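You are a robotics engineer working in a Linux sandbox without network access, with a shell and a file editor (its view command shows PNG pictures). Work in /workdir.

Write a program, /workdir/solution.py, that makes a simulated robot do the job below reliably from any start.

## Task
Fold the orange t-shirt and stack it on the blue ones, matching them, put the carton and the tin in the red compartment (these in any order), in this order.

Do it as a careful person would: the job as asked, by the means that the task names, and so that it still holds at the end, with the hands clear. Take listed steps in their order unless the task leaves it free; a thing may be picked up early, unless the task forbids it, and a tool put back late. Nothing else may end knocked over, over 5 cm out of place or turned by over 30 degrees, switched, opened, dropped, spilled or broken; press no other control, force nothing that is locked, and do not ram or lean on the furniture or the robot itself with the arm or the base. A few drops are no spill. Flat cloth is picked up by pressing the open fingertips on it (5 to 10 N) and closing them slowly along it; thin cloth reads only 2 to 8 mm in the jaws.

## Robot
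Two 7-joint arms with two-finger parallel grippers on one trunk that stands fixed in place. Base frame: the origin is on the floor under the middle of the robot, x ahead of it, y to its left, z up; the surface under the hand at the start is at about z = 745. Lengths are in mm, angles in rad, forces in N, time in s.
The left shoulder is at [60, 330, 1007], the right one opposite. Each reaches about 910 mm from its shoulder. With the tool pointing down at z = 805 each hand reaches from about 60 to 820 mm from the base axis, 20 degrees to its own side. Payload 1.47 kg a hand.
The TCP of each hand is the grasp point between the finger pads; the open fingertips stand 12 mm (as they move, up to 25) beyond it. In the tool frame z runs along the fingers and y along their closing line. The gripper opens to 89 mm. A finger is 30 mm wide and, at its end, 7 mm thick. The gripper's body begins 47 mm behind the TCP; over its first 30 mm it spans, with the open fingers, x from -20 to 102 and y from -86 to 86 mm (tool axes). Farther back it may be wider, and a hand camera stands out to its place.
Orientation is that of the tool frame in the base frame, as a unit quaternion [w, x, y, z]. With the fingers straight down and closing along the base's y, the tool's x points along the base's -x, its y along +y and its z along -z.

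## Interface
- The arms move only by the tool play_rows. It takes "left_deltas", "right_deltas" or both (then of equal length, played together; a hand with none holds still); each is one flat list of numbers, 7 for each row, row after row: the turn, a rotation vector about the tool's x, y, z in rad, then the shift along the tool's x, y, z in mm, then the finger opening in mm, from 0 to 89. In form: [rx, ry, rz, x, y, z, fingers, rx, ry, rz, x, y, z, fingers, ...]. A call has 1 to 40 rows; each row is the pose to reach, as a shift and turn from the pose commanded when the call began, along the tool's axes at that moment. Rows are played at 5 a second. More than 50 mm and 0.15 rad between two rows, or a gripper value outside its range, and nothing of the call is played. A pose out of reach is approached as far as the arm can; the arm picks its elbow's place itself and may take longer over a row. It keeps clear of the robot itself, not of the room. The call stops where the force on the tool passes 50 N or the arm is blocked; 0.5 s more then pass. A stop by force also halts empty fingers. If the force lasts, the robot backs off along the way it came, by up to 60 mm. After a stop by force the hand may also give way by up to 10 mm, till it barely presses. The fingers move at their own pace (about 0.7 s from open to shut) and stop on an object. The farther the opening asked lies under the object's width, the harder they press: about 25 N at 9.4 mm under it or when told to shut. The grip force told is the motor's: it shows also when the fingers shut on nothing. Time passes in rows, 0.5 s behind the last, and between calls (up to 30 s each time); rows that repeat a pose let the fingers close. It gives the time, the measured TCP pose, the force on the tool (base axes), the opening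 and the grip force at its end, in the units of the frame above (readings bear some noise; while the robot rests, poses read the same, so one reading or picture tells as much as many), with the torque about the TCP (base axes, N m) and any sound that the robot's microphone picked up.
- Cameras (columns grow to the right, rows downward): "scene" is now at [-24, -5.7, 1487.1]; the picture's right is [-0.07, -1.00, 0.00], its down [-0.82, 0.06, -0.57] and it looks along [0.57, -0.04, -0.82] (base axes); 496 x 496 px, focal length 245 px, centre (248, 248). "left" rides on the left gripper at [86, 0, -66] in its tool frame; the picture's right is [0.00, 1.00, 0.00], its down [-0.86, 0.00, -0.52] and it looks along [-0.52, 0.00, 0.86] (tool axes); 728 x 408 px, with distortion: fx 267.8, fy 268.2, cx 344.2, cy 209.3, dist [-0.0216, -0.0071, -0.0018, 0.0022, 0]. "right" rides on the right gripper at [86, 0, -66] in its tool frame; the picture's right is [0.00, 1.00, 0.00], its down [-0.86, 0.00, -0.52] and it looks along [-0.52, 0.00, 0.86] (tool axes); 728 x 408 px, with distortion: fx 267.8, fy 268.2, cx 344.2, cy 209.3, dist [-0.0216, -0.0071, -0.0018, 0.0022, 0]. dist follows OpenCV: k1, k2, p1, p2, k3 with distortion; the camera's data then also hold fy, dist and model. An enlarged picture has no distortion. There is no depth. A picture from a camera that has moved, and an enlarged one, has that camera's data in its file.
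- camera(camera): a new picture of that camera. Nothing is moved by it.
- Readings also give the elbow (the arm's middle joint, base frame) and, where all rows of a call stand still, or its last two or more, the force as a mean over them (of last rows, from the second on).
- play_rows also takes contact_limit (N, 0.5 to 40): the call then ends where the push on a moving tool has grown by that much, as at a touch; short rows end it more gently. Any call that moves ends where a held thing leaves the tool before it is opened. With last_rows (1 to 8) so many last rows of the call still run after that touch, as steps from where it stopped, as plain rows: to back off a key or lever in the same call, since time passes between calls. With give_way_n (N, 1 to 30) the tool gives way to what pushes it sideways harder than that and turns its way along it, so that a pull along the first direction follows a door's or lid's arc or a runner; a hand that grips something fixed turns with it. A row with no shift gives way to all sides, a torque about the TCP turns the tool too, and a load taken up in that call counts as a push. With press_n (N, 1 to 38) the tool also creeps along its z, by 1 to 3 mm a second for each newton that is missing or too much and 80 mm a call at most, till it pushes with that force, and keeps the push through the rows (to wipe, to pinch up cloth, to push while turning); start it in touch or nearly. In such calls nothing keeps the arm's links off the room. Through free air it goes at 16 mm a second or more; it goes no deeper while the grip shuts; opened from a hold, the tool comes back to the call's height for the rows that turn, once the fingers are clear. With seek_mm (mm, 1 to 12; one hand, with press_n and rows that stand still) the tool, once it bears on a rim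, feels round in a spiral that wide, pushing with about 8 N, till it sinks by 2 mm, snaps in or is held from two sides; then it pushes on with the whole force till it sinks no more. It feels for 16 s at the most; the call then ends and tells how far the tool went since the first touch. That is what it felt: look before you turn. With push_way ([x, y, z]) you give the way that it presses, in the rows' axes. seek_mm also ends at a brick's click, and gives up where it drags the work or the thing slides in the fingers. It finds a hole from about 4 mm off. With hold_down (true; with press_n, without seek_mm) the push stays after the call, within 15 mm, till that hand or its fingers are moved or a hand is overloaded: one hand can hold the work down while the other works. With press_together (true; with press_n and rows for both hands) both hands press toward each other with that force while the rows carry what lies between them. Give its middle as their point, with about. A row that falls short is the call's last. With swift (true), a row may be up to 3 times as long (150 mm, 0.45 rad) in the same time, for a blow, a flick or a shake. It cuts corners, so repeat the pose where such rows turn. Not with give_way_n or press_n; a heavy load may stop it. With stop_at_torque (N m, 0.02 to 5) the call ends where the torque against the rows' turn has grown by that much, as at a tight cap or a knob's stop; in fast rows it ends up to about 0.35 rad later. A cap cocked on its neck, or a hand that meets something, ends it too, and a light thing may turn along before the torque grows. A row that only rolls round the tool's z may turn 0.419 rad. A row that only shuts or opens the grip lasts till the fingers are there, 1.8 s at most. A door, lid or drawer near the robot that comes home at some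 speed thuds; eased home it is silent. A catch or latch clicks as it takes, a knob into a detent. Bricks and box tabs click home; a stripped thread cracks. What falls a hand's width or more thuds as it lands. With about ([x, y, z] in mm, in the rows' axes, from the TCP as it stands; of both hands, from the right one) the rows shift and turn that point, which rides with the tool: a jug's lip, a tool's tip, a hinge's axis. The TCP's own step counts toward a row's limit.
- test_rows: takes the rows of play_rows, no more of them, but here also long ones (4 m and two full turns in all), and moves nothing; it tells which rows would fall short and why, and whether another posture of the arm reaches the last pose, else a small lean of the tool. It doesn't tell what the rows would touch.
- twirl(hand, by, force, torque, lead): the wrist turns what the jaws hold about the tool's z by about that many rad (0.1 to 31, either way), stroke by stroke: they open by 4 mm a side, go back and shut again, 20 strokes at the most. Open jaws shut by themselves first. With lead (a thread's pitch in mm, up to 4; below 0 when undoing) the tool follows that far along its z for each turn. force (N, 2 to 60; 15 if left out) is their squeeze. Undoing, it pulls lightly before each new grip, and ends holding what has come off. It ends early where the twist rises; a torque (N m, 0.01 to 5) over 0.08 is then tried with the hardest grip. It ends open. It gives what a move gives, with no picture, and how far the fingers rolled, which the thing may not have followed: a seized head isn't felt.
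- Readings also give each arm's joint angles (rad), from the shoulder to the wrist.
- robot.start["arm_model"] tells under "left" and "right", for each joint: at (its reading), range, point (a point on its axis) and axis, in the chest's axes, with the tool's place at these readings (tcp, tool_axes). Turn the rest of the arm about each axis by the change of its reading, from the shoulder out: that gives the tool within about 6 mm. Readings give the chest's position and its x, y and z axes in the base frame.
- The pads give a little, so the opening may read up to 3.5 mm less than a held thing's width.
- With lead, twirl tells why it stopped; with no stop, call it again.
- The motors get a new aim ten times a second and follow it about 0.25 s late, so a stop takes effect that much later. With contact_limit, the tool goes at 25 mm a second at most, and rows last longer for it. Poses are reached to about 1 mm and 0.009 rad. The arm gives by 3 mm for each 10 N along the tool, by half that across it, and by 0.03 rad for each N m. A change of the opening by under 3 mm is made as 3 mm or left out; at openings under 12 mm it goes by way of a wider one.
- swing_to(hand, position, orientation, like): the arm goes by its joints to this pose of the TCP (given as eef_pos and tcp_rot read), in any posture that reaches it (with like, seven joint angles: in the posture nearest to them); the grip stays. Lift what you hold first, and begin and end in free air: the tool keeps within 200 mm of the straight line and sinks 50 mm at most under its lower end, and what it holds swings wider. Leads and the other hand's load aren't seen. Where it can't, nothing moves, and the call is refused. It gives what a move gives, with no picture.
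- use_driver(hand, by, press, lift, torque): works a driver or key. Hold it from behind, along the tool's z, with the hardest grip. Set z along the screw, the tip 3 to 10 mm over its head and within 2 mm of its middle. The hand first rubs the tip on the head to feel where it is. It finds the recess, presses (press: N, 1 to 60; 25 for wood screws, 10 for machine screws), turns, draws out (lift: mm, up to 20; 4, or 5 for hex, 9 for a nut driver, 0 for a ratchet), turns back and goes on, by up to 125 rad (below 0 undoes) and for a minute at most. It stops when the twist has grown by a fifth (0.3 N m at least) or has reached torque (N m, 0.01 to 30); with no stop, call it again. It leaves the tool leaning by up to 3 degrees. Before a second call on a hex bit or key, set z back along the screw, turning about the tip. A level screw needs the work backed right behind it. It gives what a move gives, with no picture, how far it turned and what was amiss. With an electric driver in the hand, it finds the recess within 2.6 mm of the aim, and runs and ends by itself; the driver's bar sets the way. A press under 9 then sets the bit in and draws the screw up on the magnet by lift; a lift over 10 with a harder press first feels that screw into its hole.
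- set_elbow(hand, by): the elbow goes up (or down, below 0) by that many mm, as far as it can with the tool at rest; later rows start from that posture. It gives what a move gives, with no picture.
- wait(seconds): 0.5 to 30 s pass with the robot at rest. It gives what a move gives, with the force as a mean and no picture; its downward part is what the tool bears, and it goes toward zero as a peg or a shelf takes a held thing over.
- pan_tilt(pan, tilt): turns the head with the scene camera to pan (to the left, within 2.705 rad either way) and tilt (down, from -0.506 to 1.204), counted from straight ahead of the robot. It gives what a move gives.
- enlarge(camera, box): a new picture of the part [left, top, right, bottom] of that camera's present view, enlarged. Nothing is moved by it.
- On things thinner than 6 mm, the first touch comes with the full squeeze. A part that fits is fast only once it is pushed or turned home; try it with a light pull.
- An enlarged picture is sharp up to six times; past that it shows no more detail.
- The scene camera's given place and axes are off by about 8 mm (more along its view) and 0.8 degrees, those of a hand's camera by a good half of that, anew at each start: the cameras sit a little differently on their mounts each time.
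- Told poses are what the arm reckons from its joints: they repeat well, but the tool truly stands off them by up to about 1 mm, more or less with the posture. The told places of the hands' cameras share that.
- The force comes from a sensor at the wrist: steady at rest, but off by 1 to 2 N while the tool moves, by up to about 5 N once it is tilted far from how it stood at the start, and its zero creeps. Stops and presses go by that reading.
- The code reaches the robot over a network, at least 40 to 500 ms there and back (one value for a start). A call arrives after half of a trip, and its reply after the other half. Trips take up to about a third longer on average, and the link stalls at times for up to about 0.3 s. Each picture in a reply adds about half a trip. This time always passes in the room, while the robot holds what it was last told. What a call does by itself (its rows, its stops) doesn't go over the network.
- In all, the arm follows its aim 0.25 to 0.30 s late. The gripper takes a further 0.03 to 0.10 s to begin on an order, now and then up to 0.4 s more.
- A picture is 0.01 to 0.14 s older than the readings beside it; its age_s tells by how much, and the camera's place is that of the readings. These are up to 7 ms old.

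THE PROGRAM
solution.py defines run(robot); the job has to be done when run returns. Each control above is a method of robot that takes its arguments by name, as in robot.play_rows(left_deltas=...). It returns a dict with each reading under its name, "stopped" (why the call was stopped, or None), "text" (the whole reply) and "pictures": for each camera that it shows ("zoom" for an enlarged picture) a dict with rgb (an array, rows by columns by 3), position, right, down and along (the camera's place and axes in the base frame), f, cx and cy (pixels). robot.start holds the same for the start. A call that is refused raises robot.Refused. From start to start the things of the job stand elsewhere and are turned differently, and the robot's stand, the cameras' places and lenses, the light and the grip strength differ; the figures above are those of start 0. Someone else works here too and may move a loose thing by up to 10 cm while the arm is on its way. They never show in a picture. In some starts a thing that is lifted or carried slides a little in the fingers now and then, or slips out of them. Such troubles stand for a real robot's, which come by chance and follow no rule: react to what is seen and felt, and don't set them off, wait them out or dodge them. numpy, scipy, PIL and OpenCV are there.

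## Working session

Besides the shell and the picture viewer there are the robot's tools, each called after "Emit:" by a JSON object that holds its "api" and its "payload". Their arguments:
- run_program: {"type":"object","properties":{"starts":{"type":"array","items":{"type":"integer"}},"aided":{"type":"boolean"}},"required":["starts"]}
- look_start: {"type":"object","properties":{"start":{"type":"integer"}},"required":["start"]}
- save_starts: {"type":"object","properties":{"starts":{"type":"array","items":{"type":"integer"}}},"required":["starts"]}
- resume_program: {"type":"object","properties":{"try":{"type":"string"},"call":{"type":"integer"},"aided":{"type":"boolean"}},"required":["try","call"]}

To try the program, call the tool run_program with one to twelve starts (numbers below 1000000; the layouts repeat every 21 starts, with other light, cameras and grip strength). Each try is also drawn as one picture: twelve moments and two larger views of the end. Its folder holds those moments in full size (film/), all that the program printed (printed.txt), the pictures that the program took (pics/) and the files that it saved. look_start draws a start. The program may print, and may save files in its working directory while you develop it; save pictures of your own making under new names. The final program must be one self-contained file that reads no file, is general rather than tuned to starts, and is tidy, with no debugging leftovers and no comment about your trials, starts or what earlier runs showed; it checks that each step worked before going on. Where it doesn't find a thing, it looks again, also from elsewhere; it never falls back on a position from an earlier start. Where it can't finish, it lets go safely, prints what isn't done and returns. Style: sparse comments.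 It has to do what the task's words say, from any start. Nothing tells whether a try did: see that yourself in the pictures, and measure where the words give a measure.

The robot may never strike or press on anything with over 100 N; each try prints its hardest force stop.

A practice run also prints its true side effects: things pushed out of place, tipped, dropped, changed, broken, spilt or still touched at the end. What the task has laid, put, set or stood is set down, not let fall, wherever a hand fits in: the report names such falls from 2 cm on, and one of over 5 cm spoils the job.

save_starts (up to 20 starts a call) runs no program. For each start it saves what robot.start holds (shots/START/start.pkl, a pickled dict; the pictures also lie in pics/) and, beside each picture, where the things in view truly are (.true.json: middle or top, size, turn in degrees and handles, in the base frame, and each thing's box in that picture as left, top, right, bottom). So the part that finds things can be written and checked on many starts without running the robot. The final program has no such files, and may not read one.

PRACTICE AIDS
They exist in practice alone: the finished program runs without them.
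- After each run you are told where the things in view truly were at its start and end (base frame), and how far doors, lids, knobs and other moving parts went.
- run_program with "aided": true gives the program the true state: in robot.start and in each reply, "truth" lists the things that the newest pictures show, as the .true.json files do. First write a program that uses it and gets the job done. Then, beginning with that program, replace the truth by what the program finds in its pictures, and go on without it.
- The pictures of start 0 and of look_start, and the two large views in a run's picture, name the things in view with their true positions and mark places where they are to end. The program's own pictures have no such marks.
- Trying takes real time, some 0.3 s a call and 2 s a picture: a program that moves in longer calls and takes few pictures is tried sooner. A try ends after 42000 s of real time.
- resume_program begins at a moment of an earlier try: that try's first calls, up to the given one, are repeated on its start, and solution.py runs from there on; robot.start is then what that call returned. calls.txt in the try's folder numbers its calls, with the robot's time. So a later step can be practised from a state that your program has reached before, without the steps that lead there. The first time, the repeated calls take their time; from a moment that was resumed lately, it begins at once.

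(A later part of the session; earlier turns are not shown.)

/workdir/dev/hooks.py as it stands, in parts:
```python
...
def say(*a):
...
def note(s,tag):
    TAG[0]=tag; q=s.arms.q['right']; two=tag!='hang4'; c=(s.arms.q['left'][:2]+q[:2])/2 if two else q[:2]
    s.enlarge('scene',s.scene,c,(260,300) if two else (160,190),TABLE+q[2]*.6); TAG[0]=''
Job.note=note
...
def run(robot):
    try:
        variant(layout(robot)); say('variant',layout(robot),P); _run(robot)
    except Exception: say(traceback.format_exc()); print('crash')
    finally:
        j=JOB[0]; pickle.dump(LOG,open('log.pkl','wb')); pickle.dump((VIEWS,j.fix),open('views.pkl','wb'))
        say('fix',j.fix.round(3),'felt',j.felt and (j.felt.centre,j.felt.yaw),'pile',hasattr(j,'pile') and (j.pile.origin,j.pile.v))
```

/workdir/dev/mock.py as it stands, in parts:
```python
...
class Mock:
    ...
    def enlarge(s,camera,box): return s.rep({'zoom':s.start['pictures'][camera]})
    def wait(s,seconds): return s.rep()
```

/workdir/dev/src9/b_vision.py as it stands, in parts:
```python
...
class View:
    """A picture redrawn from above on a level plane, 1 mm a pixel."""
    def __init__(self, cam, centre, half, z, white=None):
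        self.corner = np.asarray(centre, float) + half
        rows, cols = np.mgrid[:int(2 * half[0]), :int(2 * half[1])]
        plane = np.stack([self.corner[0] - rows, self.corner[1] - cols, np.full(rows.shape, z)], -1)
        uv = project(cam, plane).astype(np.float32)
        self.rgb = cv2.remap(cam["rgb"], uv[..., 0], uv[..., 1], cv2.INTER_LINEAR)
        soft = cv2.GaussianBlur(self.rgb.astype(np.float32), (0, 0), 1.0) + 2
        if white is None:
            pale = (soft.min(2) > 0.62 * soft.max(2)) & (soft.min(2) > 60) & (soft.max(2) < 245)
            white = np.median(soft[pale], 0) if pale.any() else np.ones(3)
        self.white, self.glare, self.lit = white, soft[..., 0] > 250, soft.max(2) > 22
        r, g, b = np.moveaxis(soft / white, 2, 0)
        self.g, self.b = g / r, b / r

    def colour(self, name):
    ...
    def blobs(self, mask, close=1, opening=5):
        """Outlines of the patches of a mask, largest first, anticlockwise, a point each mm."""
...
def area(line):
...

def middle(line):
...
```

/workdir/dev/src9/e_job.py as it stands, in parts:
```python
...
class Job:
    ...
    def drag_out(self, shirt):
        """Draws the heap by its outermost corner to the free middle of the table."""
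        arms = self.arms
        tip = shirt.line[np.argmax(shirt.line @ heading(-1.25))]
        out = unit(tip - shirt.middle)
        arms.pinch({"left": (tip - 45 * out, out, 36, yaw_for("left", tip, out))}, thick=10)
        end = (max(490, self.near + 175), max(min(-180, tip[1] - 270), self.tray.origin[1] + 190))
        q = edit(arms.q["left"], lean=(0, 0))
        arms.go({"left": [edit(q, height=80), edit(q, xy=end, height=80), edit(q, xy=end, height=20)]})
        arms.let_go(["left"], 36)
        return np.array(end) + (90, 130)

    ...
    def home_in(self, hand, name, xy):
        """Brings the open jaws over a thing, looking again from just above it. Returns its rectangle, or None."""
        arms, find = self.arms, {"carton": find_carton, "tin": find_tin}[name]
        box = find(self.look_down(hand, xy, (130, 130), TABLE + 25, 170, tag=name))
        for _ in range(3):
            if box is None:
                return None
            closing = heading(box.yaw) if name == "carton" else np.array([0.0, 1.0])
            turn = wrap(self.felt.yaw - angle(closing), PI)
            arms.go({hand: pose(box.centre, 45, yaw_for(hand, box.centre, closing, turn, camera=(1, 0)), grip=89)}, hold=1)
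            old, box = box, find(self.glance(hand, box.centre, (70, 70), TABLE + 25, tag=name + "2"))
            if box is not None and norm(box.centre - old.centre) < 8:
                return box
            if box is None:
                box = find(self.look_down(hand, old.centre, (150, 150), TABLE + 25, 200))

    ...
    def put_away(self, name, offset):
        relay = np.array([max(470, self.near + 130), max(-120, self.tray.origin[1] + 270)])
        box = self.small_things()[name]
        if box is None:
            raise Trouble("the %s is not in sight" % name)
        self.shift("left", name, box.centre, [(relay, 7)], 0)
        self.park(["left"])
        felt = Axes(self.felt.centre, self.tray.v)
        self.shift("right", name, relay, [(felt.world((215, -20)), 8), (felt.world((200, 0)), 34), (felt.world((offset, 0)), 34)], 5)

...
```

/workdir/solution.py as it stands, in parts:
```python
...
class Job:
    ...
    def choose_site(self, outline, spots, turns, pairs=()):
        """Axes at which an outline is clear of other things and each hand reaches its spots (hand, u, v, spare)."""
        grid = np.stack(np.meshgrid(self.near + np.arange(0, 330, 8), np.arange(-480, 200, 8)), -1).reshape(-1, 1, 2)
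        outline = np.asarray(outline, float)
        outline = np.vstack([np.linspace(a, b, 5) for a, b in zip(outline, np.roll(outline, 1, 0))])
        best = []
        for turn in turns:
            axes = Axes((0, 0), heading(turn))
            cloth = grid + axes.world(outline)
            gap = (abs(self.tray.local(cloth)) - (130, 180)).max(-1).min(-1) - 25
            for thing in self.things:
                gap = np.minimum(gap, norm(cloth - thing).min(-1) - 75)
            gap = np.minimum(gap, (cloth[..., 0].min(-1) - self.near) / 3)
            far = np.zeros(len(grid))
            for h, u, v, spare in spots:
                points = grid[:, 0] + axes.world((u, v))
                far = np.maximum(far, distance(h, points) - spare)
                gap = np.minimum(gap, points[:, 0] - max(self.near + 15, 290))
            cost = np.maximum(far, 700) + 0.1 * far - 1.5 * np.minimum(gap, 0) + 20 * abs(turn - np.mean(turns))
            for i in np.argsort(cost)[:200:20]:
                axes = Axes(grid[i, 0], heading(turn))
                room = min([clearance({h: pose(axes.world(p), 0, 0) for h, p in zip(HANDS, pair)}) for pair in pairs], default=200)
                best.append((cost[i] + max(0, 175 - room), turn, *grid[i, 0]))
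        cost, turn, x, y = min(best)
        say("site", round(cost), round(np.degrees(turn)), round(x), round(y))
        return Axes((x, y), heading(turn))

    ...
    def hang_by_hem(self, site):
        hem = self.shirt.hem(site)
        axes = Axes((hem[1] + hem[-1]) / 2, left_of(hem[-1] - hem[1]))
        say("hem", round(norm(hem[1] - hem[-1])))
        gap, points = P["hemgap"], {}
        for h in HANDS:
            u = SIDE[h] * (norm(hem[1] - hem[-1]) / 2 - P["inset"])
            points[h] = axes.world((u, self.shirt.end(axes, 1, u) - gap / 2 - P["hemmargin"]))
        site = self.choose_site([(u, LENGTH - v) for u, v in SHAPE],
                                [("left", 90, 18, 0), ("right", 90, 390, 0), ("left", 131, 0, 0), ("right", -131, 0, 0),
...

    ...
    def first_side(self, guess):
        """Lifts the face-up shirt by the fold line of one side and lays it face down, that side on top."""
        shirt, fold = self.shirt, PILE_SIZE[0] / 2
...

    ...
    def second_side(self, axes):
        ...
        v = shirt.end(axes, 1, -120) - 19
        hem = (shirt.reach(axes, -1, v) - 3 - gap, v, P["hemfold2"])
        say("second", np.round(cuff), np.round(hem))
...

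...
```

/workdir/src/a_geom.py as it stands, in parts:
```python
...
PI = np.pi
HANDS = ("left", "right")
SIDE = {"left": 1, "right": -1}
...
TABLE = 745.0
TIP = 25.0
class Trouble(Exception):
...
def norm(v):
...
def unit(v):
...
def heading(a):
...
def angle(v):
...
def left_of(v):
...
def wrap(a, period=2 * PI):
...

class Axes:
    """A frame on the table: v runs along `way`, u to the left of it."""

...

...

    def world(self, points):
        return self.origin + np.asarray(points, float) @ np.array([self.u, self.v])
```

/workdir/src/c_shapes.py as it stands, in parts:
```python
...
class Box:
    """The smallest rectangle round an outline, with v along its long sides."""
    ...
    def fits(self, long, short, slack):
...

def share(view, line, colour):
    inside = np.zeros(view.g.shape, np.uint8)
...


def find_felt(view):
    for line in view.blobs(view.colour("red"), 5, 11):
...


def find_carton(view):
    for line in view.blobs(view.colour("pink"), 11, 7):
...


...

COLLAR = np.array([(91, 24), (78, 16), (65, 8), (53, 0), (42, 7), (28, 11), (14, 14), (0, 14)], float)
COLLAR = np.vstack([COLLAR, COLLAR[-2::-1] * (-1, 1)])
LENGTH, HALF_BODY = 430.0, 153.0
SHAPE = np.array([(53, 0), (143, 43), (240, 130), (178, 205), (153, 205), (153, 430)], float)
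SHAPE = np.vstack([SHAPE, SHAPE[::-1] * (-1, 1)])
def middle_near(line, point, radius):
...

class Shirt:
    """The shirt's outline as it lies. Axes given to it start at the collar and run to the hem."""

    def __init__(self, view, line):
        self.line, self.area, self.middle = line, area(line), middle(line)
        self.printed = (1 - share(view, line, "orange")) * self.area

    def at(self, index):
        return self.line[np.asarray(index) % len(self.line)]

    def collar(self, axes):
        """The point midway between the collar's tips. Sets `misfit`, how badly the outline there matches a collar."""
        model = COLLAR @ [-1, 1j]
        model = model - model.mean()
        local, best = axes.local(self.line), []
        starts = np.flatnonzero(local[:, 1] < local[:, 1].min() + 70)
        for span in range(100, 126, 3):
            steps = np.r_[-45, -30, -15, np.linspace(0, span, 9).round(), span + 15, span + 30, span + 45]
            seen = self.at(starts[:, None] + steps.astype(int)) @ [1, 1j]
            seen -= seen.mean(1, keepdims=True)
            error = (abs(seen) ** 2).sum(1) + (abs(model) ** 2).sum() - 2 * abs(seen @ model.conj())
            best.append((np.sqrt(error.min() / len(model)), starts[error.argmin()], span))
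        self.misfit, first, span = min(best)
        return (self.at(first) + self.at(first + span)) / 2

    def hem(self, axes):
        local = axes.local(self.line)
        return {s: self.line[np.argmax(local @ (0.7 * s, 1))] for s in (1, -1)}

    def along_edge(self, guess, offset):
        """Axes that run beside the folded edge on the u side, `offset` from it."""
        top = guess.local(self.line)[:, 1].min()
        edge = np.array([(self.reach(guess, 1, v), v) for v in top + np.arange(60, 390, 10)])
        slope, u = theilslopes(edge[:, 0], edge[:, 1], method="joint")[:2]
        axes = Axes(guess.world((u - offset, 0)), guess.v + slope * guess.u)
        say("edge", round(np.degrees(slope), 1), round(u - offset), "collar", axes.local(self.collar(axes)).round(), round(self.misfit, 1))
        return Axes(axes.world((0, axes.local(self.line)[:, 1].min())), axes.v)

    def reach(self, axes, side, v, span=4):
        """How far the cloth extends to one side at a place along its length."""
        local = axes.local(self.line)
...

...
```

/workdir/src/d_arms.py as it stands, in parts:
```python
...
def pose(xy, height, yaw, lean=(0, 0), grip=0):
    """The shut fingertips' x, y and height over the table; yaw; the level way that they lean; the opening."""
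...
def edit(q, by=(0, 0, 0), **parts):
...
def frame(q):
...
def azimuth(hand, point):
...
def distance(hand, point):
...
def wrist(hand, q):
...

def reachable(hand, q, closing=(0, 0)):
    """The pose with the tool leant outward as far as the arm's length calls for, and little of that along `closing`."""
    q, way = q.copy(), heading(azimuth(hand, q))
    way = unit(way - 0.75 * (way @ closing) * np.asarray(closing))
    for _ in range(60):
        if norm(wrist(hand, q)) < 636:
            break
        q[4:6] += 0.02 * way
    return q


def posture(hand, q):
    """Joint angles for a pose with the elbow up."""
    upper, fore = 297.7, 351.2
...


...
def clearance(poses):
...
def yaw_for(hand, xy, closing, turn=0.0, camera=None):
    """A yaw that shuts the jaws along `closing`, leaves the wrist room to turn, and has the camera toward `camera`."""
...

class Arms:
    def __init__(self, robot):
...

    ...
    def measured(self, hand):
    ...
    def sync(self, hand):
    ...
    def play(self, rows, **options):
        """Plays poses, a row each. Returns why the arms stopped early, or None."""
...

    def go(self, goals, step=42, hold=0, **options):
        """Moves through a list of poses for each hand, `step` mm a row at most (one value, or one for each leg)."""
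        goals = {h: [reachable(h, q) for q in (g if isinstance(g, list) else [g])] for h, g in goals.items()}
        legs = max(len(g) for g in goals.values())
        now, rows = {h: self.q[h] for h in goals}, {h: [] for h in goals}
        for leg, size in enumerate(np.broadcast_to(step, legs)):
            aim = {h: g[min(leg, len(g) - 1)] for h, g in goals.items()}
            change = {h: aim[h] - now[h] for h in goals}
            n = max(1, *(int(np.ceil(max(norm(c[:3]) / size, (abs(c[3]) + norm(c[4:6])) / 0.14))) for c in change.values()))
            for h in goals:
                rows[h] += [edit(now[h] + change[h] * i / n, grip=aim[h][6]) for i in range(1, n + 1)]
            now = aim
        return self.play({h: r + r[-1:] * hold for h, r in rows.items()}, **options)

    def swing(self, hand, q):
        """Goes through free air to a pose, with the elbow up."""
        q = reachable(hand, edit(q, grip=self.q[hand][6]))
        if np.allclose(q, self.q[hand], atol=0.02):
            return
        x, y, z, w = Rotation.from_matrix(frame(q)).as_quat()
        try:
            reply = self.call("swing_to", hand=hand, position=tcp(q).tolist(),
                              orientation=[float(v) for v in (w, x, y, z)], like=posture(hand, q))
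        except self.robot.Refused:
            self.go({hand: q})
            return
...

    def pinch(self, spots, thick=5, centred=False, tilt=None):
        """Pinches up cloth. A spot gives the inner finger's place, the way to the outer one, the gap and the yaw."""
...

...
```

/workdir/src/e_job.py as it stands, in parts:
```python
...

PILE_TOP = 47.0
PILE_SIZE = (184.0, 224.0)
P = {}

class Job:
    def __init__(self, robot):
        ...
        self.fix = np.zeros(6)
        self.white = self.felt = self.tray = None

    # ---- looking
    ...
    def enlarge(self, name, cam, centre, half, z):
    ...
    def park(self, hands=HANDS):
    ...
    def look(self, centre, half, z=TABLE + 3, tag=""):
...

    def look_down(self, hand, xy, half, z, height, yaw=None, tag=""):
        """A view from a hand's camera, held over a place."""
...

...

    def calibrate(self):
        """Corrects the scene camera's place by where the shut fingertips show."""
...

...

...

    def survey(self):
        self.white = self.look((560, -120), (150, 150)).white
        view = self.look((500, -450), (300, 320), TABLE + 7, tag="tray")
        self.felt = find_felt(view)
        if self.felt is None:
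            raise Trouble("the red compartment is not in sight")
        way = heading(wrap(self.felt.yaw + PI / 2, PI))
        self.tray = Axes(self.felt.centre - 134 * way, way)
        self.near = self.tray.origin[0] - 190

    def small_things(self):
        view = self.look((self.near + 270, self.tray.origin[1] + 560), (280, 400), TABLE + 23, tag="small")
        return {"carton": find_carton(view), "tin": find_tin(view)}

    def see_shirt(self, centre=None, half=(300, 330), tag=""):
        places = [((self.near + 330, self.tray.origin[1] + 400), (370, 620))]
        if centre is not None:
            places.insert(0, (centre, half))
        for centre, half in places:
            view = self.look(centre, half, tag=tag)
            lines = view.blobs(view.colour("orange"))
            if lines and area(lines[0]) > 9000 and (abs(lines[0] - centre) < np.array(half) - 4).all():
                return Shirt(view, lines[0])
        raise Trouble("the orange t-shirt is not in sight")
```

```bash
cd /workdir; cp -r src dev/src10; python - <<'E'
import re
p='src/b_vision.py'; s=open(p).read()
s=s.replace("""        r, g, b = np.moveaxis(soft / white, 2, 0)
        self.g, self.b = g / r, b / r
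""","""        self.r, g, b = np.moveaxis(soft / white, 2, 0)
        self.g, self.b = g / self.r, b / self.r

    def inside(self, line):
        mask = np.zeros(self.r.shape, np.uint8)
        return cv2.fillPoly(mask, [np.round((self.corner - line)[:, ::-1]).astype(np.int32)], 1) > 0

    def blank(self, line):
        self.lit = self.lit & ~self.inside(line)
        return self
""")
open(p,'w').write(s)

p='src/c_shapes.py'; s=open(p).read()
s=s[:s.index("def share(")]+s[s.index("def find_felt"):]
s=s.replace('''def find_carton(view):''','''def find_pile(view):
    for line in view.blobs(view.colour("blue"), 9):
        box = Box(line)
        if box.fits(230, 190, 40):
            return box


def find_carton(view):''')
s=s.replace('''COLLAR = np.array([(91''','''FIND = {"tin": find_tin, "carton": find_carton}
COLLAR = np.array([(91''',1)
s=s[:s.index("class Shirt:")]+'''class Shirt:
    """The shirt's outline as it lies. Its own axes start at the collar and run to the hem."""

    def __init__(self, view, line):
        self.view, self.line, self.area, self.middle = view, line, area(line), middle(line)
        self.face_up = (view.inside(line) & ~view.colour("orange")).sum() > 1800

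    def at(self, index):
        return self.line[np.asarray(index) % len(self.line)]

    def collar(self, axes):
        """The point midway between the collar's tips, and how badly the outline there matches a collar."""
        model = COLLAR @ [-1, 1j]
        model = model - model.mean()
        local, best = axes.local(self.line), []
        starts = np.flatnonzero(local[:, 1] < local[:, 1].min() + 70)
        for span in range(100, 126, 3):
            steps = np.r_[-45, -30, -15, np.linspace(0, span, 9).round(), span + 15, span + 30, span + 45]
            seen = self.at(starts[:, None] + steps.astype(int)) @ [1, 1j]
            seen -= seen.mean(1, keepdims=True)
            error = (abs(seen) ** 2).sum(1) + (abs(model) ** 2).sum() - 2 * abs(seen @ model.conj())
            best.append((np.sqrt(error.min() / len(model)), starts[error.argmin()], span))
        misfit, first, span = min(best)
        return (self.at(first) + self.at(first + span)) / 2, misfit

    def corners(self, axes):
        """The left and the right corner of the end that v points to."""
        local = axes.local(self.line)
        return np.array([self.line[np.argmax(local @ (0.7 * s, 1))] for s in (1, -1)])

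    def reach(self, axes, side, v):
        """How far the cloth extends to one side at a place along its length."""
        local = axes.local(self.line)
        off = abs(local[:, 1] - v)
        return (side * local[off < off.min() + 4, 0]).max()

    def reaches(self, axes, side, first, last):
        return np.array([self.reach(axes, side, v) for v in range(first, last, 15)])

    def end(self, axes, way, u):
        local = axes.local(self.line)
        off = abs(local[:, 0] - u)
        return way * (way * local[off < off.min() + 6, 1]).max()

    def creases(self, outline):
        """How much the shading varies within an outline."""
        light = np.log(cv2.GaussianBlur(self.view.r, (0, 0), 2))
        inside = self.view.inside(outline)
        return (light - cv2.GaussianBlur(light, (0, 0), 8))[inside].std() if inside.any() else 1

    def flat_axes(self, guess):
        """The shirt's axes if it lies spread out, face up."""
        (collar, misfit), hem = self.collar(guess), self.corners(guess)
        axes = Axes(collar, hem.mean(0) - collar)
        u, v = axes.local(hem).T
        waist = np.r_[self.reaches(axes, 1, 240, 380), self.reaches(axes, -1, 240, 380)]
        creases = self.creases(axes.world([(-120, 240), (120, 240), (120, 370), (-120, 370)]))
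        say("flat", self.face_up, round(misfit, 1), u.round(), v.round(), round(waist.min()), round(waist.max()), round(creases, 3))
        if (self.face_up and misfit < 5.5 and between(abs(u), 128, 170) and between(v, 385, 450) and np.ptp(v) < 24
                and between(waist, 140, 172) and creases < 0.05):
            return axes

    def folded_axes(self, guess, least, most):
        """The shirt's axes if it lies face down, the u side folded in and the other within bounds."""
        top = guess.local(self.line)[:, 1].min()
        rows = top + np.arange(60, 390, 10)
        slope, u = theilslopes([self.reach(guess, 1, v) for v in rows], rows, method="joint")[:2]
        axes = Axes(guess.world((u - FOLD, 0)), guess.v + slope * guess.u)
        axes = Axes(axes.world((0, axes.local(self.line)[:, 1].min())), axes.v)
        collar, misfit = self.collar(axes)
        folded, other = self.reaches(axes, 1, 60, 390), self.reaches(axes, -1, 230, 400)
        hem = np.array([self.end(axes, 1, u) for u in (-60, 0, 60)])
        say("side", self.face_up, round(misfit, 1), axes.local(collar).round(), round(folded.min()), round(folded.max()), round(other.min()), round(other.max()), hem.round(), self.reaches(axes, -1, 50, 230).round()[::2])
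        if (not self.face_up and misfit < 5.5 and abs(axes.local(collar)[0]) < 15 and between(folded, FOLD - 13, FOLD + 10)
                and between(other, least, most) and between(hem, 400, 462)):
            return axes
'''
s=s.replace("LENGTH, HALF_BODY = 430.0, 153.0","LENGTH, HALF_BODY, FOLD = 430.0, 153.0, 94.0")
open(p,'w').write(s)

p='src/a_geom.py'; s=open(p).read()
s=s.replace('''class Axes:''','''def between(values, least, most):
    return least <= np.min(values) and np.max(values) <= most


def rectangle(half_u, half_v):
    return np.array([(1, 1), (-1, 1), (-1, -1), (1, -1)]) * (half_u, half_v)


class Axes:''')
s=s.replace('''        return self.origin + np.asarray(points, float) @ np.array([self.u, self.v])
''','''        return self.origin + np.asarray(points, float) @ np.array([self.u, self.v])

    def moved(self, u, v):
        return Axes(self.world((u, v)), self.v)

    def reversed(self, length=0):
        return Axes(self.world((0, length)), -self.v)
''')
open(p,'w').write(s)

p='src/d_arms.py'; s=open(p).read()
a=s.index("def reachable("); b=s.index("def posture(")
s=s[:a]+'''def reachable(hand, q, closing=(0, 0)):
    """The pose with the tool leant as far as the arm's length calls for, and little of that along `closing`."""
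    q, way = q.copy(), heading(azimuth(hand, q))
    way = unit(way - 0.75 * (way @ closing) * np.asarray(closing))
    for _ in range(60):
        stretch = norm(wrist(hand, q))
        if 168 < stretch < 636:
            break
        q[4:6] += 0.02 * way * np.sign(stretch - 400)
    return q


'''+s[b:]
a=s.index("    def go(self"); b=s.index("    def swing(")
s=s[:a]+'''    def go(self, goals, step=42, hold=0, **options):
        """Moves through a list of poses for each hand, `step` mm a row at most (one value, or one for each leg)."""
        goals = {h: [reachable(h, q) for q in (g if isinstance(g, list) else [g])] for h, g in goals.items()}
        legs = max(len(g) for g in goals.values())
        now, rows = {h: self.q[h] for h in goals}, {h: [] for h in goals}
        for leg, size in enumerate(np.broadcast_to(step, legs)):
            aim = {h: g[min(leg, len(g) - 1)] for h, g in goals.items()}
            change = {h: aim[h] - now[h] for h in goals}
            n = max(1, *(int(np.ceil(max(norm(c[:3]) / size, (abs(c[3]) + norm(c[4:6])) / 0.14))) for c in change.values()))
            for h in goals:
                rows[h] += [edit(now[h] + change[h] * i / n, grip=aim[h][6]) for i in range(1, n + 1)]
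            now = aim
        return self.play({h: r + r[-1:] * hold for h, r in rows.items()}, **options)

    def carry(self, paths, **options):
        """Moves cloth along paths. If one hand loses it, the other goes on, so that it is laid down and does not fall."""
        stop = self.go(paths, **options)
        if stop and "left the tool" in stop:
            hand = next(iter(paths))
            nearest = np.argmin([norm(q[:3] - self.q[hand][:3]) for q in paths[hand]])
            stop = self.go({h: path[nearest:] for h, path in paths.items()}, **options)
        if stop and "left the tool" not in stop:
            raise Trouble("a hand was stopped")

'''+s[b:]
a=s.index("    def pinch(")
s=s[:a]+'''    def pinch(self, spots, gap, thick=5, least=1.5, centred=False, floor=0):
        """Pinches up at least `least` mm of cloth with each hand, gathering more where it got too little.

        A spot is the pose of the inner finger, which stays put (of the middle, if centred), and the way to the outer one.
        """
        def open_over(hand, gap):
            q, out = spots[hand]
            q = reachable(hand, edit(q, by=(*out * gap / 2 * (not centred), 0), height=floor + thick + 2, grip=gap), out)
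            return edit(q, by=(0, 0, 18 * norm(q[4:6])))

        low = {h: open_over(h, gap) for h in spots}
        if len(low) > 1 and clearance(low) < 120:
            raise Trouble("the hands would meet")
        for h in low:
            self.swing(h, edit(low[h], height=floor + 170))
        for wider in (gap + 8, gap + 16, None):
            if self.go({h: [edit(q, by=(0, 0, 22)), q] for h, q in low.items()}, step=(46, 14)):
                break
            rows = {}
            for h in low:
                q, shift = self.q[h], -spots[h][1] * gap / 2 * (not centred)
                shut = [edit(q, by=(*shift * t, 0), grip=gap * (1 - t)) for t in (0.25, 0.5, 0.75, 1, 1)]
                rows[h] = [q] * max(3, thick // 3) + shut
            self.play(rows, press_n=7)
            missed = [h for h in low if not least <= self.width(h) < 20]
            if not missed:
                return
            if wider:
                opened = {h: edit(self.q[h], grip=gap) for h in missed}
                self.go({h: [q, q, edit(q, by=(0, 0, 28))] for h, q in opened.items()}, step=16)
                gap, low = wider, {h: open_over(h, wider) for h in missed}
        raise Trouble("the cloth could not be pinched up")

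    def let_go(self, hands, gap=26, wipe=(0, 0)):
        goals = {}
        for h in hands:
            opened = edit(self.q[h], grip=gap)
            q, back = edit(opened, by=(*wipe, 0)), -frame(opened)[:, 2]
            clear = edit(q, by=60 * back)
            goals[h] = [opened, opened, q, edit(q, by=16 * back), clear, edit(clear, height=max(170, clear[2]))]
        self.go(goals, step=(46, 46, 16, 16, 30, 46))

    def free(self):
        """Lowers what the hands hold, lets go and lifts them."""
        for h in HANDS:
            self.sync(h)
        holding = [h for h in HANDS if 0.6 < self.width(h) and self.q[h][6] < self.width(h) and self.q[h][2] > 15]
        if holding:
            self.go({h: edit(self.q[h], height=min(self.q[h][2], 110)) for h in holding})
            self.go({h: edit(self.q[h], height=10) for h in holding}, step=8, contact_limit=4)
        for h in HANDS:
            self.let_go([h], min(89, max(30, self.width(h) + 16)))
'''
open(p,'w').write(s)

p='src/e_job.py'; s=open(p).read()
s=s.replace("PILE_SIZE = (184.0, 224.0)\n","")
s=s.replace("        self.white = self.felt = self.tray = None\n","        self.white = self.tray = self.home = self.shirt = self.restart = None\n        self.things = {}\n")
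a=s.index("    def look_down("); b=s.index("    def calibrate(")
s=s[:a]+'''    def look_down(self, hand, xy, half, z, height, tag=""):
        """A view from a hand's camera, held over a place."""
        yaw = SIDE[hand] * PI
        q = pose(xy, height, yaw, -0.3 * heading(yaw))
        q[:2] -= (frame(q) @ (86, 0, -66 - TIP))[:2]
        self.arms.swing(hand, q)
        self.arms.go({hand: edit(self.arms.q[hand], grip=89)}, hold=3)
        return self.glance(hand, xy, half, z)

    def glance(self, hand, xy, half, z, tag=""):
        tip, rot = self.arms.measured(hand)
        cam = {"position": tip + rot @ (86, 0, -66 - TIP), "right": rot @ (0, 1, 0), "down": rot @ (-0.857, 0, -0.515),
               "along": rot @ (-0.515, 0, 0.857), "f": 268, "cx": 344, "cy": 209, "rgb": np.empty((408, 728, 0))}
        return View(self.enlarge(hand, cam, xy, half, z), xy, half, z)

'''+s[b:]
a=s.index("    def survey(")
s=s[:a]+'''    def survey(self):
        self.white = self.look((560, -120), (150, 150)).white
        self.find_tray(self.look((500, -450), (300, 320), TABLE + 7, tag="tray"))
        self.near = self.tray.origin[0] - 190

    def find_tray(self, view):
        felt = find_felt(view)
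        for y in (-520, -300):
            felt = felt or find_felt(self.look_down("right", (560, y), (230, 260), TABLE + 7, 370))
        if felt is None:
            raise Trouble("the red compartment is not in sight")
        way = heading(wrap(felt.yaw + PI / 2, PI))
        self.tray = Axes(felt.centre - 134 * way, way)

    def over_tray(self, z, tag=""):
        return self.look_down("right", self.tray.world((0, -20)), (240, 210), TABLE + z, 370, tag=tag)

    def see_things(self):
        view = self.look((self.near + 270, self.tray.origin[1] + 560), (280, 400), TABLE + 23, tag="small")
        if self.shirt is not None:
            view.blank(self.shirt.line)
        seen = {name: box.centre for name, find in FIND.items() if (box := find(view))}
        self.things.update(seen)
        return seen

    def see_shirt(self, centre=None, half=(300, 330), z=3, tag=""):
        whole = ((self.near + 330, self.tray.origin[1] + 330), (400, 690))
        for centre, half in ([] if centre is None else [(centre, half)]) + [whole]:
            view = self.look(centre, half, TABLE + z, tag=tag)
            lines = view.blobs(view.colour("orange"))
            if lines and area(lines[0]) > 9000 and (abs(lines[0] - centre) < np.array(half) - 4).all():
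                self.shirt = Shirt(view, lines[0])
                return self.shirt
        for hand, y in (("left", 330), ("right", -50), ("right", -430)):
            self.park()
            view = self.look_down(hand, (560, y), (300, 400), TABLE + z, 420)
            lines = view.blobs(view.colour("orange"))
            if lines and area(lines[0]) > 9000:
                self.shirt = Shirt(view, lines[0])
                return self.shirt
        raise Trouble("the orange t-shirt is not in sight")

'''
open(p,'w').write(s)
E
cat > src/f_fold.py <<'E'
    # ---- handling cloth

    def choose_site(self, outline, spots, turns, pairs=()):
        """Axes at which an outline is clear of other things and each hand reaches its spots (hand, u, v, spare)."""
        self.see_things()
        grid = np.stack(np.meshgrid(self.near + np.arange(0, 330, 8), np.arange(-480, 200, 8)), -1).reshape(-1, 1, 2)
        outline = np.asarray(outline, float)
        outline = np.vstack([np.linspace(a, b, 5) for a, b in zip(outline, np.roll(outline, 1, 0))])
        best = []
        for turn in turns:
            axes = Axes((0, 0), heading(turn))
            cloth = grid + axes.world(outline)
            gap = (abs(self.tray.local(cloth)) - TRAY).max(-1).min(-1) - 25
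            for thing in self.things.values():
                gap = np.minimum(gap, norm(cloth - thing).min(-1) - 75)
            gap = np.minimum(gap, (cloth[..., 0].min(-1) - self.near) / 3)
            far = np.zeros(len(grid))
            for h, u, v, spare in spots:
                points = grid[:, 0] + axes.world((u, v))
                far = np.maximum(far, distance(h, points) - spare)
                gap = np.minimum(gap, np.minimum(points[:, 0] - max(self.near + 15, 290), distance(h, points) - 265))
            cost = np.maximum(far, 700) + 0.1 * far - 1.5 * np.minimum(gap, 0) + 20 * abs(turn - np.mean(turns))
            for i in np.argsort(cost)[:200:20]:
                axes = Axes(grid[i, 0], heading(turn))
                room = min([clearance({h: pose(axes.world(p), 0, 0) for h, p in zip(HANDS, pair)}) for pair in pairs], default=200)
                best.append((cost[i] + max(0, 175 - room), turn, *grid[i, 0]))
        cost, turn, x, y = min(best)
        say("site", round(cost), round(np.degrees(turn)), round(x), round(y))
        return Axes((x, y), heading(turn))

    def take(self, points, out, gap, site=None, **how):
        """Pinches the cloth at a point for each hand, with room for the wrists to turn it to a site."""
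        across = points["left"] - points["right"]
        turn = 0 if site is None else wrap(angle(site.u) - angle(across))
        if "floor" not in how and any((abs(self.tray.local(p)) < TRAY + 12).all() for p in points.values()):
            raise Trouble("the t-shirt lies on the tray")
        self.arms.pinch({h: (pose(p, 0, yaw_for(h, p, out, turn, camera=SIDE[h] * across), splay(h, across)), out)
                         for h, p in points.items()}, gap, **how)

    def hang_and_lay(self, site, length, gap, give, ease=8, drag=20, lean=0.3, floor=0, end=11, wipe=0, step=38, tag=""):
        """Hangs the cloth taut between the hands and lays it down, trailing from the site's origin along its v."""
        arms, start = self.arms, dict(self.arms.q)
        across = start["left"][:2] - start["right"][:2]
        turn, spacing = wrap(angle(site.u) - angle(across)), norm(across)

        def path(*stops):
            poses = {h: [] for h in HANDS}
            for centre, height, share, trail in stops:
                way = heading(angle(across) + turn * share)
                for h in HANDS:
                    poses[h].append(pose(centre + SIDE[h] * spacing / 2 * way, height, start[h][3] + turn * share,
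                                         site.v * trail + splay(h, way * norm(across))))
            return poses

        here, top, height = start["right"][:2] + across / 2, site.world((0, length + drag)), floor + length + 15
        over, base = here + 0.7 * (self.shirt.middle - here), start["left"][2]
        arms.carry(path((here + 0.3 * (over - here), base + 100, 0, 0), (over, max(height - 30, base + length), 0, 0),
                        *((over + (top - over) * t, height, t, 0) for t in (0.33, 0.67, 1))), step=step + 4, hold=2)
        spacing += 2 * give
        arms.go(path((top, height, 1, 0)), step=4, contact_limit=3)
        spacing = norm(arms.q["left"][:2] - arms.q["right"][:2]) - ease
        say("spacing", tag, round(norm(across)), round(spacing))
        self.note(tag)
        curve = ((0.88, 0.88, 0), (0.62, 0.66, 0), (0.3, 0.36, 0.3), (0.08, 0.12, 0.8), (0, 0, 1))
        arms.carry(path(*((site.world((0, back * (length + drag))), floor + end + up * (length - end), 1, lean * t)
                          for back, up, t in curve)), step=step)
        arms.let_go(HANDS, gap, -wipe * site.v)

    def turn_over(self, points, goals, out, gap, end, lean, **how):
        """Pinches an edge at two points and folds it over in an arc."""
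        arms = self.arms
        self.take(points, out, gap, **how)
        paths = {}
        for h, goal in goals.items():
            q, tilt = arms.q[h], splay(h, points["left"] - points["right"])
            way = goal - q[:2]
            paths[h] = [pose(q[:2] + way * (1 - np.cos(PI * t)) / 2, 6 + (end - 6) * t + 0.36 * norm(way) * np.sin(PI * t),
                             q[3], tilt + out * lean * t) for t in np.linspace(0, 1, 9)[1:]]
        arms.carry(paths, step=36)
        arms.let_go(HANDS, min(gap, 30))

    # ---- spreading the shirt

    def drag_out(self):
        """Draws the heap by its outermost corner to the free middle of the table."""
        arms, shirt = self.arms, self.shirt
        tip = shirt.line[np.argmax(shirt.line @ heading(-1.25))]
        out = unit(tip - shirt.middle)
        arms.pinch({"left": (pose(tip - 45 * out, 0, yaw_for("left", tip, out)), out)}, 36, thick=10)
        end = np.array([max(490, self.near + 175), max(min(-180, tip[1] - 270), self.tray.origin[1] + 190)])
        q = edit(arms.q["left"], lean=(0, 0))
        arms.carry({"left": [edit(q, height=80), edit(q, xy=end + 0.3 * (tip - end), height=80), edit(q, xy=end, height=15)]})
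        arms.let_go(["left"], 36)
        self.see_shirt(end + (90, 130), (220, 300), tag="dragged")

    def shake_out(self, point, out):
        """Lifts the shirt by one point, so that its folds fall open, and lays it down again."""
        arms = self.arms
        site = self.choose_site(rectangle(140, 215) + (0, 215), [("right", 0, 0, 0), ("right", 0, 400, 100), ("left", 110, 400, 0)],
                                np.arange(-0.2, 0.4, 0.1))
        hand = "left" if point[1] > 150 else "right"
        floor = PILE_TOP * (abs(self.tray.local(point)) < TRAY).all()
        turn = wrap(angle(site.v) - angle(out), PI)
        arms.pinch({hand: (pose(point, 0, yaw_for(hand, point, out, turn)), out)}, 24, thick=20, least=0.9, centred=True, floor=floor)
        q = edit(arms.q[hand], lean=(0, 0))
        lift = [edit(q, xy=(point + self.shirt.middle) / 2, height=floor + 200), edit(q, xy=self.shirt.middle, height=floor + 450)]
        lay = [pose(site.world((0, v)), height, q[3] + turn) for v, height in ((400, floor + 450), (380, 380), (270, 270), (110, 120), (0, 12))]
        arms.carry({hand: lift + lay})
        arms.let_go([hand])
        self.see_shirt(site.world((0, 215)), tag="shaken")
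        return site

    def hang_by_tips(self):
        """Hangs the shirt by the two points that lie farthest apart."""
        line = self.shirt.line[::4]
        ends = line[list(np.unravel_index(norm(line[:, None] - line).argmax(), (len(line),) * 2))]
        ends = ends[np.argsort(-ends @ heading(1.9))]
        points = {h: p + 20 * unit(middle_near(self.shirt.line, p, 45) - p) for h, p in zip(HANDS, ends)}
        site = self.choose_site([(235, 0), (160, 90), (153, 310), (-153, 310), (-160, 90), (-235, 0)],
                                [(h, SIDE[h] * u, v, spare) for h in HANDS for u, v, spare in ((131, 292, -10), (220, 0, 0), (220, 330, 110))],
                                np.arange(-0.1, 0.55, 0.05))
        self.take(points, left_of(unit(ends[0] - ends[1])), 36, site, thick=8, centred=True)
        self.hang_and_lay(site, 330, 36, give=55, ease=12, drag=-10, tag="hang1")
        self.see_shirt(site.world((0, 160)), (260, 330), tag="laid")
        return site

    def hang_by_end(self, guess, hem):
        """Hangs the shirt by the corners of the end that v points to, and lays it down with the other end far."""
        corners = self.shirt.corners(guess)
        axes, gap, points = Axes(corners.mean(0), left_of(corners[1] - corners[0])), P["hemgap"], []
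        for u in np.array([1, -1]) * max(norm(corners[0] - corners[1]) / 2 - 22, 66):
            points.append(axes.world((u, self.shirt.end(axes, 1, u) - gap / 2 - P["hemmargin"])))
        points = dict(zip(HANDS, sorted(points, key=lambda p: -p @ heading(2.2))))
        spots = [(h, 131 * SIDE[h], v, spare) for h in HANDS for v, spare in ((0, 0), (430, 120 if hem else 20))]
        site = self.choose_site([(u, LENGTH - v if hem else v) for u, v in SHAPE],
                                spots + [("left", 90, 18, 0), ("right", 90, 390, 0)] * hem,
                                np.arange(-0.25, 0.3, 0.05), [((90, 18), (90, 390))] * hem)
        self.take(points, axes.v, gap, site, least=2.7 if hem else 1.9, centred=True)
        self.hang_and_lay(site.moved(0, 15), 420, gap, give=20 if hem else 12, lean=P["laylean"], wipe=P["wipe"], tag="hang2")
        self.see_shirt(site.world((0, 215)), tag="flat")
        return site

    def spread(self):
        """Hangs the shirt by one end after the other till it lies flat and face up. Returns its axes."""
        shirt, (how, axes), self.restart = self.see_shirt(tag="heap"), self.restart or (None, None), None
        on_tray = (abs(self.tray.local(shirt.line)) < TRAY - 10).all(1).mean() > 0.2
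        if how == "shake" or on_tray:
            way = axes.v if axes else unit(shirt.middle - self.tray.origin)
            local = Axes(shirt.middle, way)
            axes = self.shake_out(local.world((0, shirt.end(local, 1, 0) - P["shakein"])), way)
        elif how is None:
            if shirt.middle[1] > 60:
                self.drag_out()
            axes = self.hang_by_tips()
        for hem in (False, True) * 2 if how == "collar" and not on_tray else (True, False, True):
            axes = self.hang_by_end(axes, hem)
            flat = self.shirt.flat_axes(axes.reversed()) or self.shirt.flat_axes(axes)
            if flat:
                return flat
        raise Trouble("the t-shirt does not lie flat")

    # ---- folding

    def first_side(self, axes):
        """Lifts the face-up shirt by the fold line of one side and lays it face down, that side on top."""
        shirt, gap = self.shirt, P["gap"]
        low = HALF_BODY - shirt.reach(axes, -1, 370) - FOLD + P["hemin"]
        points = {"right": axes.world((-FOLD, shirt.end(axes, -1, -FOLD) + 22)),
                  "left": axes.world((low, shirt.end(axes, 1, low) - P["hemv"]))}
        site = self.choose_site([(min(u, FOLD), v) for u, v in SHAPE],
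                                [("left", -135, 412, 0), ("right", -230, 150, 0), ("right", -62, 412, 0), ("left", 62, 40, 0),
                                 ("right", FOLD, 40, 0), ("left", -250, 412, 110), ("right", -250, 40, 110)],
                                np.arange(1.0, 1.6, 0.05))
        line = Axes(site.world((FOLD - 8, 225)), -site.u)
        self.restart = "collar", axes.reversed()
        self.take(points, left_of(unit(points["left"] - points["right"])), gap, line, least=2.7, centred=True)
        self.restart = None
        self.hang_and_lay(line, 340, gap, give=15, lean=P["laylean"], tag="hang3")
        self.restart = P["again"], site.reversed()
        return self.check(self.see_shirt(site.world((-70, 215)), (260, 320), tag="side1").folded_axes(site, 130, 168), "first side")

    def second_side(self, axes):
        shirt, gap = self.shirt, P["gap2"]
        local = axes.local(shirt.line)
        sleeve = local[(local[:, 1] > 40) & (local[:, 1] < 240)]
        points, goals = {}, {}
        for h, v, margin, fold in (("left", shirt.end(axes, 1, -120) - 19, 3, P["hemfold2"]),
                                   ("right", sleeve[sleeve[:, 0] < sleeve[:, 0].min() + 20, 1].mean(), P["cuffmargin"], P["cufffold"])):
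            u = shirt.reach(axes, -1, v) - margin - gap
            points[h], goals[h] = axes.world((-u, v)), axes.world((u - 2 * fold - 5, v))
        self.turn_over(points, goals, -axes.u, gap, end=14, lean=0.4, least=1.5)
        return self.check(self.see_shirt(axes.world((0, 215)), (220, 320), tag="side2").folded_axes(axes, 72, 116), "second side")

    def fold_half(self, axes):
        """Folds the collar end over to the hem. Returns axes from the fold to the collar."""
        shirt, gap, points, goals = self.shirt, 30, {}, {}
        collar, hem = axes.local(shirt.collar(axes)[0])[0], np.median([shirt.end(axes, 1, u) for u in (-60, 0, 60)])
        centre = (shirt.reach(axes, 1, 380) - shirt.reach(axes, -1, 380)) / 2
        for h in HANDS:
            u = 64 * SIDE[h]
            v = shirt.end(axes, -1, collar + u) + 5 + gap
            points[h], goals[h] = axes.world((collar + u, v)), axes.world((centre + u, hem - v + P["over"]))
        self.turn_over(points, goals, -axes.v, gap, end=22, lean=0.3, thick=11, least=1.9)
        self.restart = "shake", axes
        bundle = self.bundle(self.see_shirt(axes.world((0, 300)), (200, 240), z=14, tag="half"), axes)
        return self.check(bundle, "half")

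    @staticmethod
    def bundle(shirt, guess):
        """The axes at the middle of the folded shirt, if it is square, of the pile's size and face up."""
        box = Box(shirt.line)
        axes = Axes(box.centre, heading(angle(guess.v) + wrap(box.yaw - angle(guess.v), PI / 2)))
        width, length = np.ptp(axes.local(shirt.line), axis=0)
        say("bundle", shirt.face_up, round(width), round(length), round(box.fill, 2))
        if shirt.face_up and box.fill > 0.8 and 170 < width < 222 and 200 < length < 256:
            return axes

    @staticmethod
    def check(axes, fold):
        if axes is None:
            raise Trouble("the %s is not folded neatly" % fold)
        return axes

    def note(self, tag):
        pass

    # ---- stacking

    def slide_tray(self, goal):
        """Pushes the tray's side with the tips of the open fingers till its middle is at the goal's origin."""
        arms, shift = self.arms, goal.origin - self.tray.origin
        inward = self.tray.u * np.sign(shift @ self.tray.u)
        aside = np.clip(shift @ self.tray.v / abs(shift @ inward), -0.4, 0.4)
        touch = self.tray.world((0, -25 - TRAY[0] * aside)) - (TRAY[0] + 15) * inward
        q = pose(touch, -5, yaw_for("right", touch, self.tray.v, camera=-inward), grip=84)
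        end = edit(q, by=(*shift, 0), yaw=q[3] + wrap(angle(goal.v) - angle(self.tray.v)))
        q = edit(q, by=(*-22 * inward, 0))
        arms.swing("right", edit(q, height=170))
        arms.go({"right": edit(q, height=30)})
        if not arms.go({"right": q}, step=8, contact_limit=5):
            arms.go({"right": [edit(q, xy=touch), end]}, step=(8, 16))
            self.tray = Axes(self.tray.origin + arms.q["right"][:2] - touch, goal.v)
        q = edit(arms.q["right"], by=(*-12 * inward, 0))
        arms.go({"right": [q, edit(q, height=170)]})
        self.find_tray(self.over_tray(7, tag="slid"))
        say("slid", goal.local(self.tray.origin).round(), round(angle(goal.v) - angle(self.tray.v), 3))

    def return_tray(self):
        for _ in range(3):
            if self.home is None or abs(self.home.local(self.tray.origin)[0]) < 12:
                self.home = None
                return
            self.slide_tray(self.home)

    def stack(self, axes):
        """Only the right hand reaches the pile where it stands, so the tray comes nearer for both hands to lay the shirt on it."""
        self.park()
        self.find_tray(self.over_tray(7, tag="home"))
        self.home = self.home or self.tray
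        tray, pile = self.tray, None
        across = min(-200, self.shirt.line[:, 1].min() - 50 - abs(TRAY @ abs(np.array([tray.u[1], tray.v[1]])))) - tray.origin[1]
        if across > 30:
            ahead = np.clip((520 - tray.origin[0]) / across, -0.3 + tray.u[0], 0.3 + tray.u[0])
            self.slide_tray(Axes(tray.origin + across * np.array([ahead, 1]), tray.v))
        box = find_pile(self.glance("right", self.tray.world((0, -20)), (240, 210), TABLE + PILE_TOP - 3, tag="pile"))
        if box is None:
            raise Trouble("the blue pile is not in sight")
        pile = self.pile = Axes(box.centre, heading(wrap(box.yaw, PI)))
        axes = self.check(self.bundle(self.see_shirt(axes.origin, (170, 170), z=14, tag="half2"), axes), "half")
        self.lay_on(pile, axes)
        view = self.over_tray(PILE_TOP + 12, tag="top")
        self.shirt = Shirt(view, view.blobs(view.colour("orange"))[0])
        local = pile.local(self.shirt.line)
        say("stacked", local.min(0).round(), local.max(0).round())
        self.bundle(self.shirt, pile)

    def lay_on(self, pile, axes):
        shirt, gap = self.shirt, P["tgap"]
        row = shirt.end(axes, -1, 0) + 50
        centre = (shirt.reach(axes, 1, row) - shirt.reach(axes, -1, row)) / 2
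        edge = {h: (centre + P["tu"] * SIDE[h], shirt.end(axes, -1, centre + P["tu"] * SIDE[h])) for h in HANDS}
        points = {h: axes.world((u, v + gap - P["tmargin"])) for h, (u, v) in edge.items()}
        site = pile.moved(0, -110 + gap - P["tmargin"] - 6)
        self.take(points, -axes.v, gap, site, thick=22, least=2.7)
        self.hang_and_lay(site, 215 - gap / 2, gap, give=P["tgive"], ease=2, drag=P["tdrag"], lean=P["tlean"], floor=PILE_TOP, end=P["tend"], step=26, tag="hang4")

E
cat > src/g_things.py <<'E'
    # ---- the carton and the tin

    def locate(self, name):
        """Where a thing is: on the table as the head sees it, else in the tray, else wherever a hand's camera finds it."""
        seen = self.see_things()
        if name in seen:
            return seen[name]
        places = [("right", self.tray.world((0, 134))), ("right", self.tray.world((260, 60)))]
        for hand, xy in places + [("left", (x, y)) for y in (0, 300) for x in (380, 600)]:
            self.park([h for h in HANDS if h != hand])
            box = FIND[name](self.look_down(hand, xy, (160, 200), TABLE + 27, 260, tag="seek").blank(self.shirt.line))
            if box:
                return box.centre
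        raise Trouble("the %s is not in sight" % name)

    def home_in(self, hand, name, xy):
        """Brings the open jaws over a thing, looking again from just above it. Returns its rectangle, or None."""
        box = FIND[name](self.look_down(hand, xy, (140, 140), TABLE + 25, 170, tag=name).blank(self.shirt.line))
        for _ in range(3):
            if box is None:
                return None
            closing, beside = heading(box.yaw), self.things.get("carton", box.centre + 999) - box.centre
            if name == "tin":
                closing = left_of(unit(beside)) if norm(beside) < 130 else self.tray.u
            turn = wrap(angle(self.tray.u) - angle(closing), PI)
            self.arms.go({hand: pose(box.centre, 45, yaw_for(hand, box.centre, closing, turn, camera=(1, 0)), grip=89)}, hold=1)
            old, box = box, FIND[name](self.glance(hand, box.centre, (70, 70), TABLE + 25, tag=name + "2"))
            if box is not None and norm(box.centre - old.centre) < 8:
                return box
            if box is None:
                box = FIND[name](self.look_down(hand, old.centre, (150, 150), TABLE + 25, 200).blank(self.shirt.line))

    def shift(self, hand, name, xy, path, floor):
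        """Takes a thing and carries it low along a path of places and heights. Gives up if the grip is amiss."""
        arms, size = self.arms, {"carton": 70, "tin": 50}[name]
        box = self.home_in(hand, name, xy)
        if box is None:
            return
        q = edit(arms.q[hand], xy=box.centre, height=-3 if name == "carton" else 0)
        arms.go({hand: edit(q, height=40)})
        if not arms.go({hand: q}, step=8, contact_limit=5):
            q = edit(q, grip=size - (8 if name == "carton" else 12))
            arms.go({hand: q}, hold=5)
            yaw = q[3] + wrap(angle(self.tray.v) - q[3], PI)
            lift = [edit(q, by=(0, 0, path[0][1]))] + [edit(q, xy=p, by=(0, 0, up), yaw=yaw) for p, up in path]
            if abs(arms.width(hand) - size) < 6 and not arms.go({hand: lift}, step=30):
                arms.go({hand: edit(arms.q[hand], height=q[2] + floor + 7)}, step=15)
            arms.go({hand: edit(arms.q[hand], height=q[2] - 2)}, step=4, contact_limit=4)
        q = edit(arms.q[hand], grip=min(89, max(size, arms.width(hand)) + 16))
        arms.go({hand: [q, q, q, edit(q, by=(0, 0, 35)), edit(q, height=170)]}, step=(40, 40, 40, 20, 46))

    def put_away(self, name, offset):
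        for _ in range(9):
            xy = self.locate(name)
            felt = self.tray.moved(0, 134)
            if (abs(felt.local(xy)) < (105, 20)).all():
                say("in", name, felt.local(xy).round())
                return
            if distance("right", xy) > 600:
                hand, floor, path = "left", 0, [np.array([max(470, self.near + 130), max(-120, self.tray.origin[1] + 270)])]
            else:
                hand, floor, path = "right", 5, [felt.world((215, -20))]
                self.find_tray(self.over_tray(7))
                felt = self.tray.moved(0, 134)
            way = np.linspace(xy, path[0], 30)
            blocked = any(norm(way - p).min() < 95 for other, p in self.things.items() if other != name)
            path = [(path[0], 33 if blocked else 7)]
            if hand == "right":
                beside = (abs(self.tray.local(xy)) > TRAY + 45).any()
                path = (path + [(felt.world((200, 0)), 33)]) * int(beside) + [(felt.world((offset, 0)), 33)]
            self.shift(hand, name, xy, path, floor)
            self.things.pop(name, None)
        raise Trouble("the %s is not in the red compartment" % name)

E
cat > src/h_run.py <<'E'
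    def fold_and_stack(self):
        for attempt in range(P["attempts"]):
            try:
                axes = self.spread()
                if P["force"] and attempt:
                    return
                for k, stage in enumerate((self.first_side, self.second_side, self.fold_half)):
                    axes = stage(axes)
                    if P["force"] == k + 1:
                        raise Trouble("forced")
                self.stack(axes)
                break
            except Trouble as trouble:
                say("TROUBLE", trouble)
                self.arms.free()
            finally:
                self.return_tray()

    def do(self):
        self.calibrate()
        self.survey()
        self.fold_and_stack()
        if P["force"]:
            return
        self.see_shirt(self.tray.origin, (220, 220), z=PILE_TOP + 12, tag="end")
        self.put_away("tin", -60)
        self.put_away("carton", 50)
        self.over_tray(PILE_TOP + 12, tag="final")
        self.park()


def run(robot):
    Job(robot).do()
E
python - <<'E'
p='/workdir/src/d_arms.py'; s=open(p).read()
s=s.replace('''class Arms:''','''def splay(hand, across):
    """The lean that keeps the wrists apart when the left fingertips are only `across` from the right ones."""
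    return -SIDE[hand] * unit(across) * np.clip((200 - norm(across)) / 280, 0, 0.26)


class Arms:''')
open(p,'w').write(s)
p='/workdir/src/e_job.py'; s=open(p).read()
s=s.replace("PILE_TOP = 47.0\n","PILE_TOP = 47.0\nTRAY = np.array([130.0, 180.0])\n")
open(p,'w').write(s)
p='/workdir/dev/hooks.py'; s=open(p).read()
s=s.replace("two=tag!='hang4';","two=True;").replace("(260,300) if two else (160,190)","(260,300) if tag!='hang4' else (160,190)")
s=s.replace("'felt',j.felt and (j.felt.centre,j.felt.yaw),","'tray',j.tray and (j.tray.origin,j.tray.v),")
s=s.replace("def wait","def wait")
open(p,'w').write(s)
E
cat > dev/v11.py <<'E'
def variant(n):
    k={0:0,1:1,2:2,3:3,4:4,5:5,6:6,7:7,8:8,18:9,10:10,14:11}.get(n,0)
    P.update(hemgap=31, hemmargin=(2,-2)[k//2%2], laylean=(.3,0)[k//3%2], wipe=(0,28)[k%2], shakein=35, gap=(38,44)[k%2], hemin=3, hemv=(20,26)[k//4%2],
             again=('collar','shake')[k==10], gap2=(22,28)[k//2%2], hemfold2=86, cuffmargin=(4,-4)[k%2], cufffold=98, over=(22,32)[k//3%2],
             tgap=(40,50)[k%2], tmargin=6, tu=(68,74)[k//2%2], tgive=4, tdrag=(20,40)[k//4%2], tlean=(.3,0)[k%3==1], tend=(16,24)[k//3%2],
             force={9:2,10:2,11:3}.get(k,0), attempts=2)
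E
cat src/*.py dev/hooks.py dev/v11.py > solution.py; python -c "import solution"
```

```text
(no output)
```

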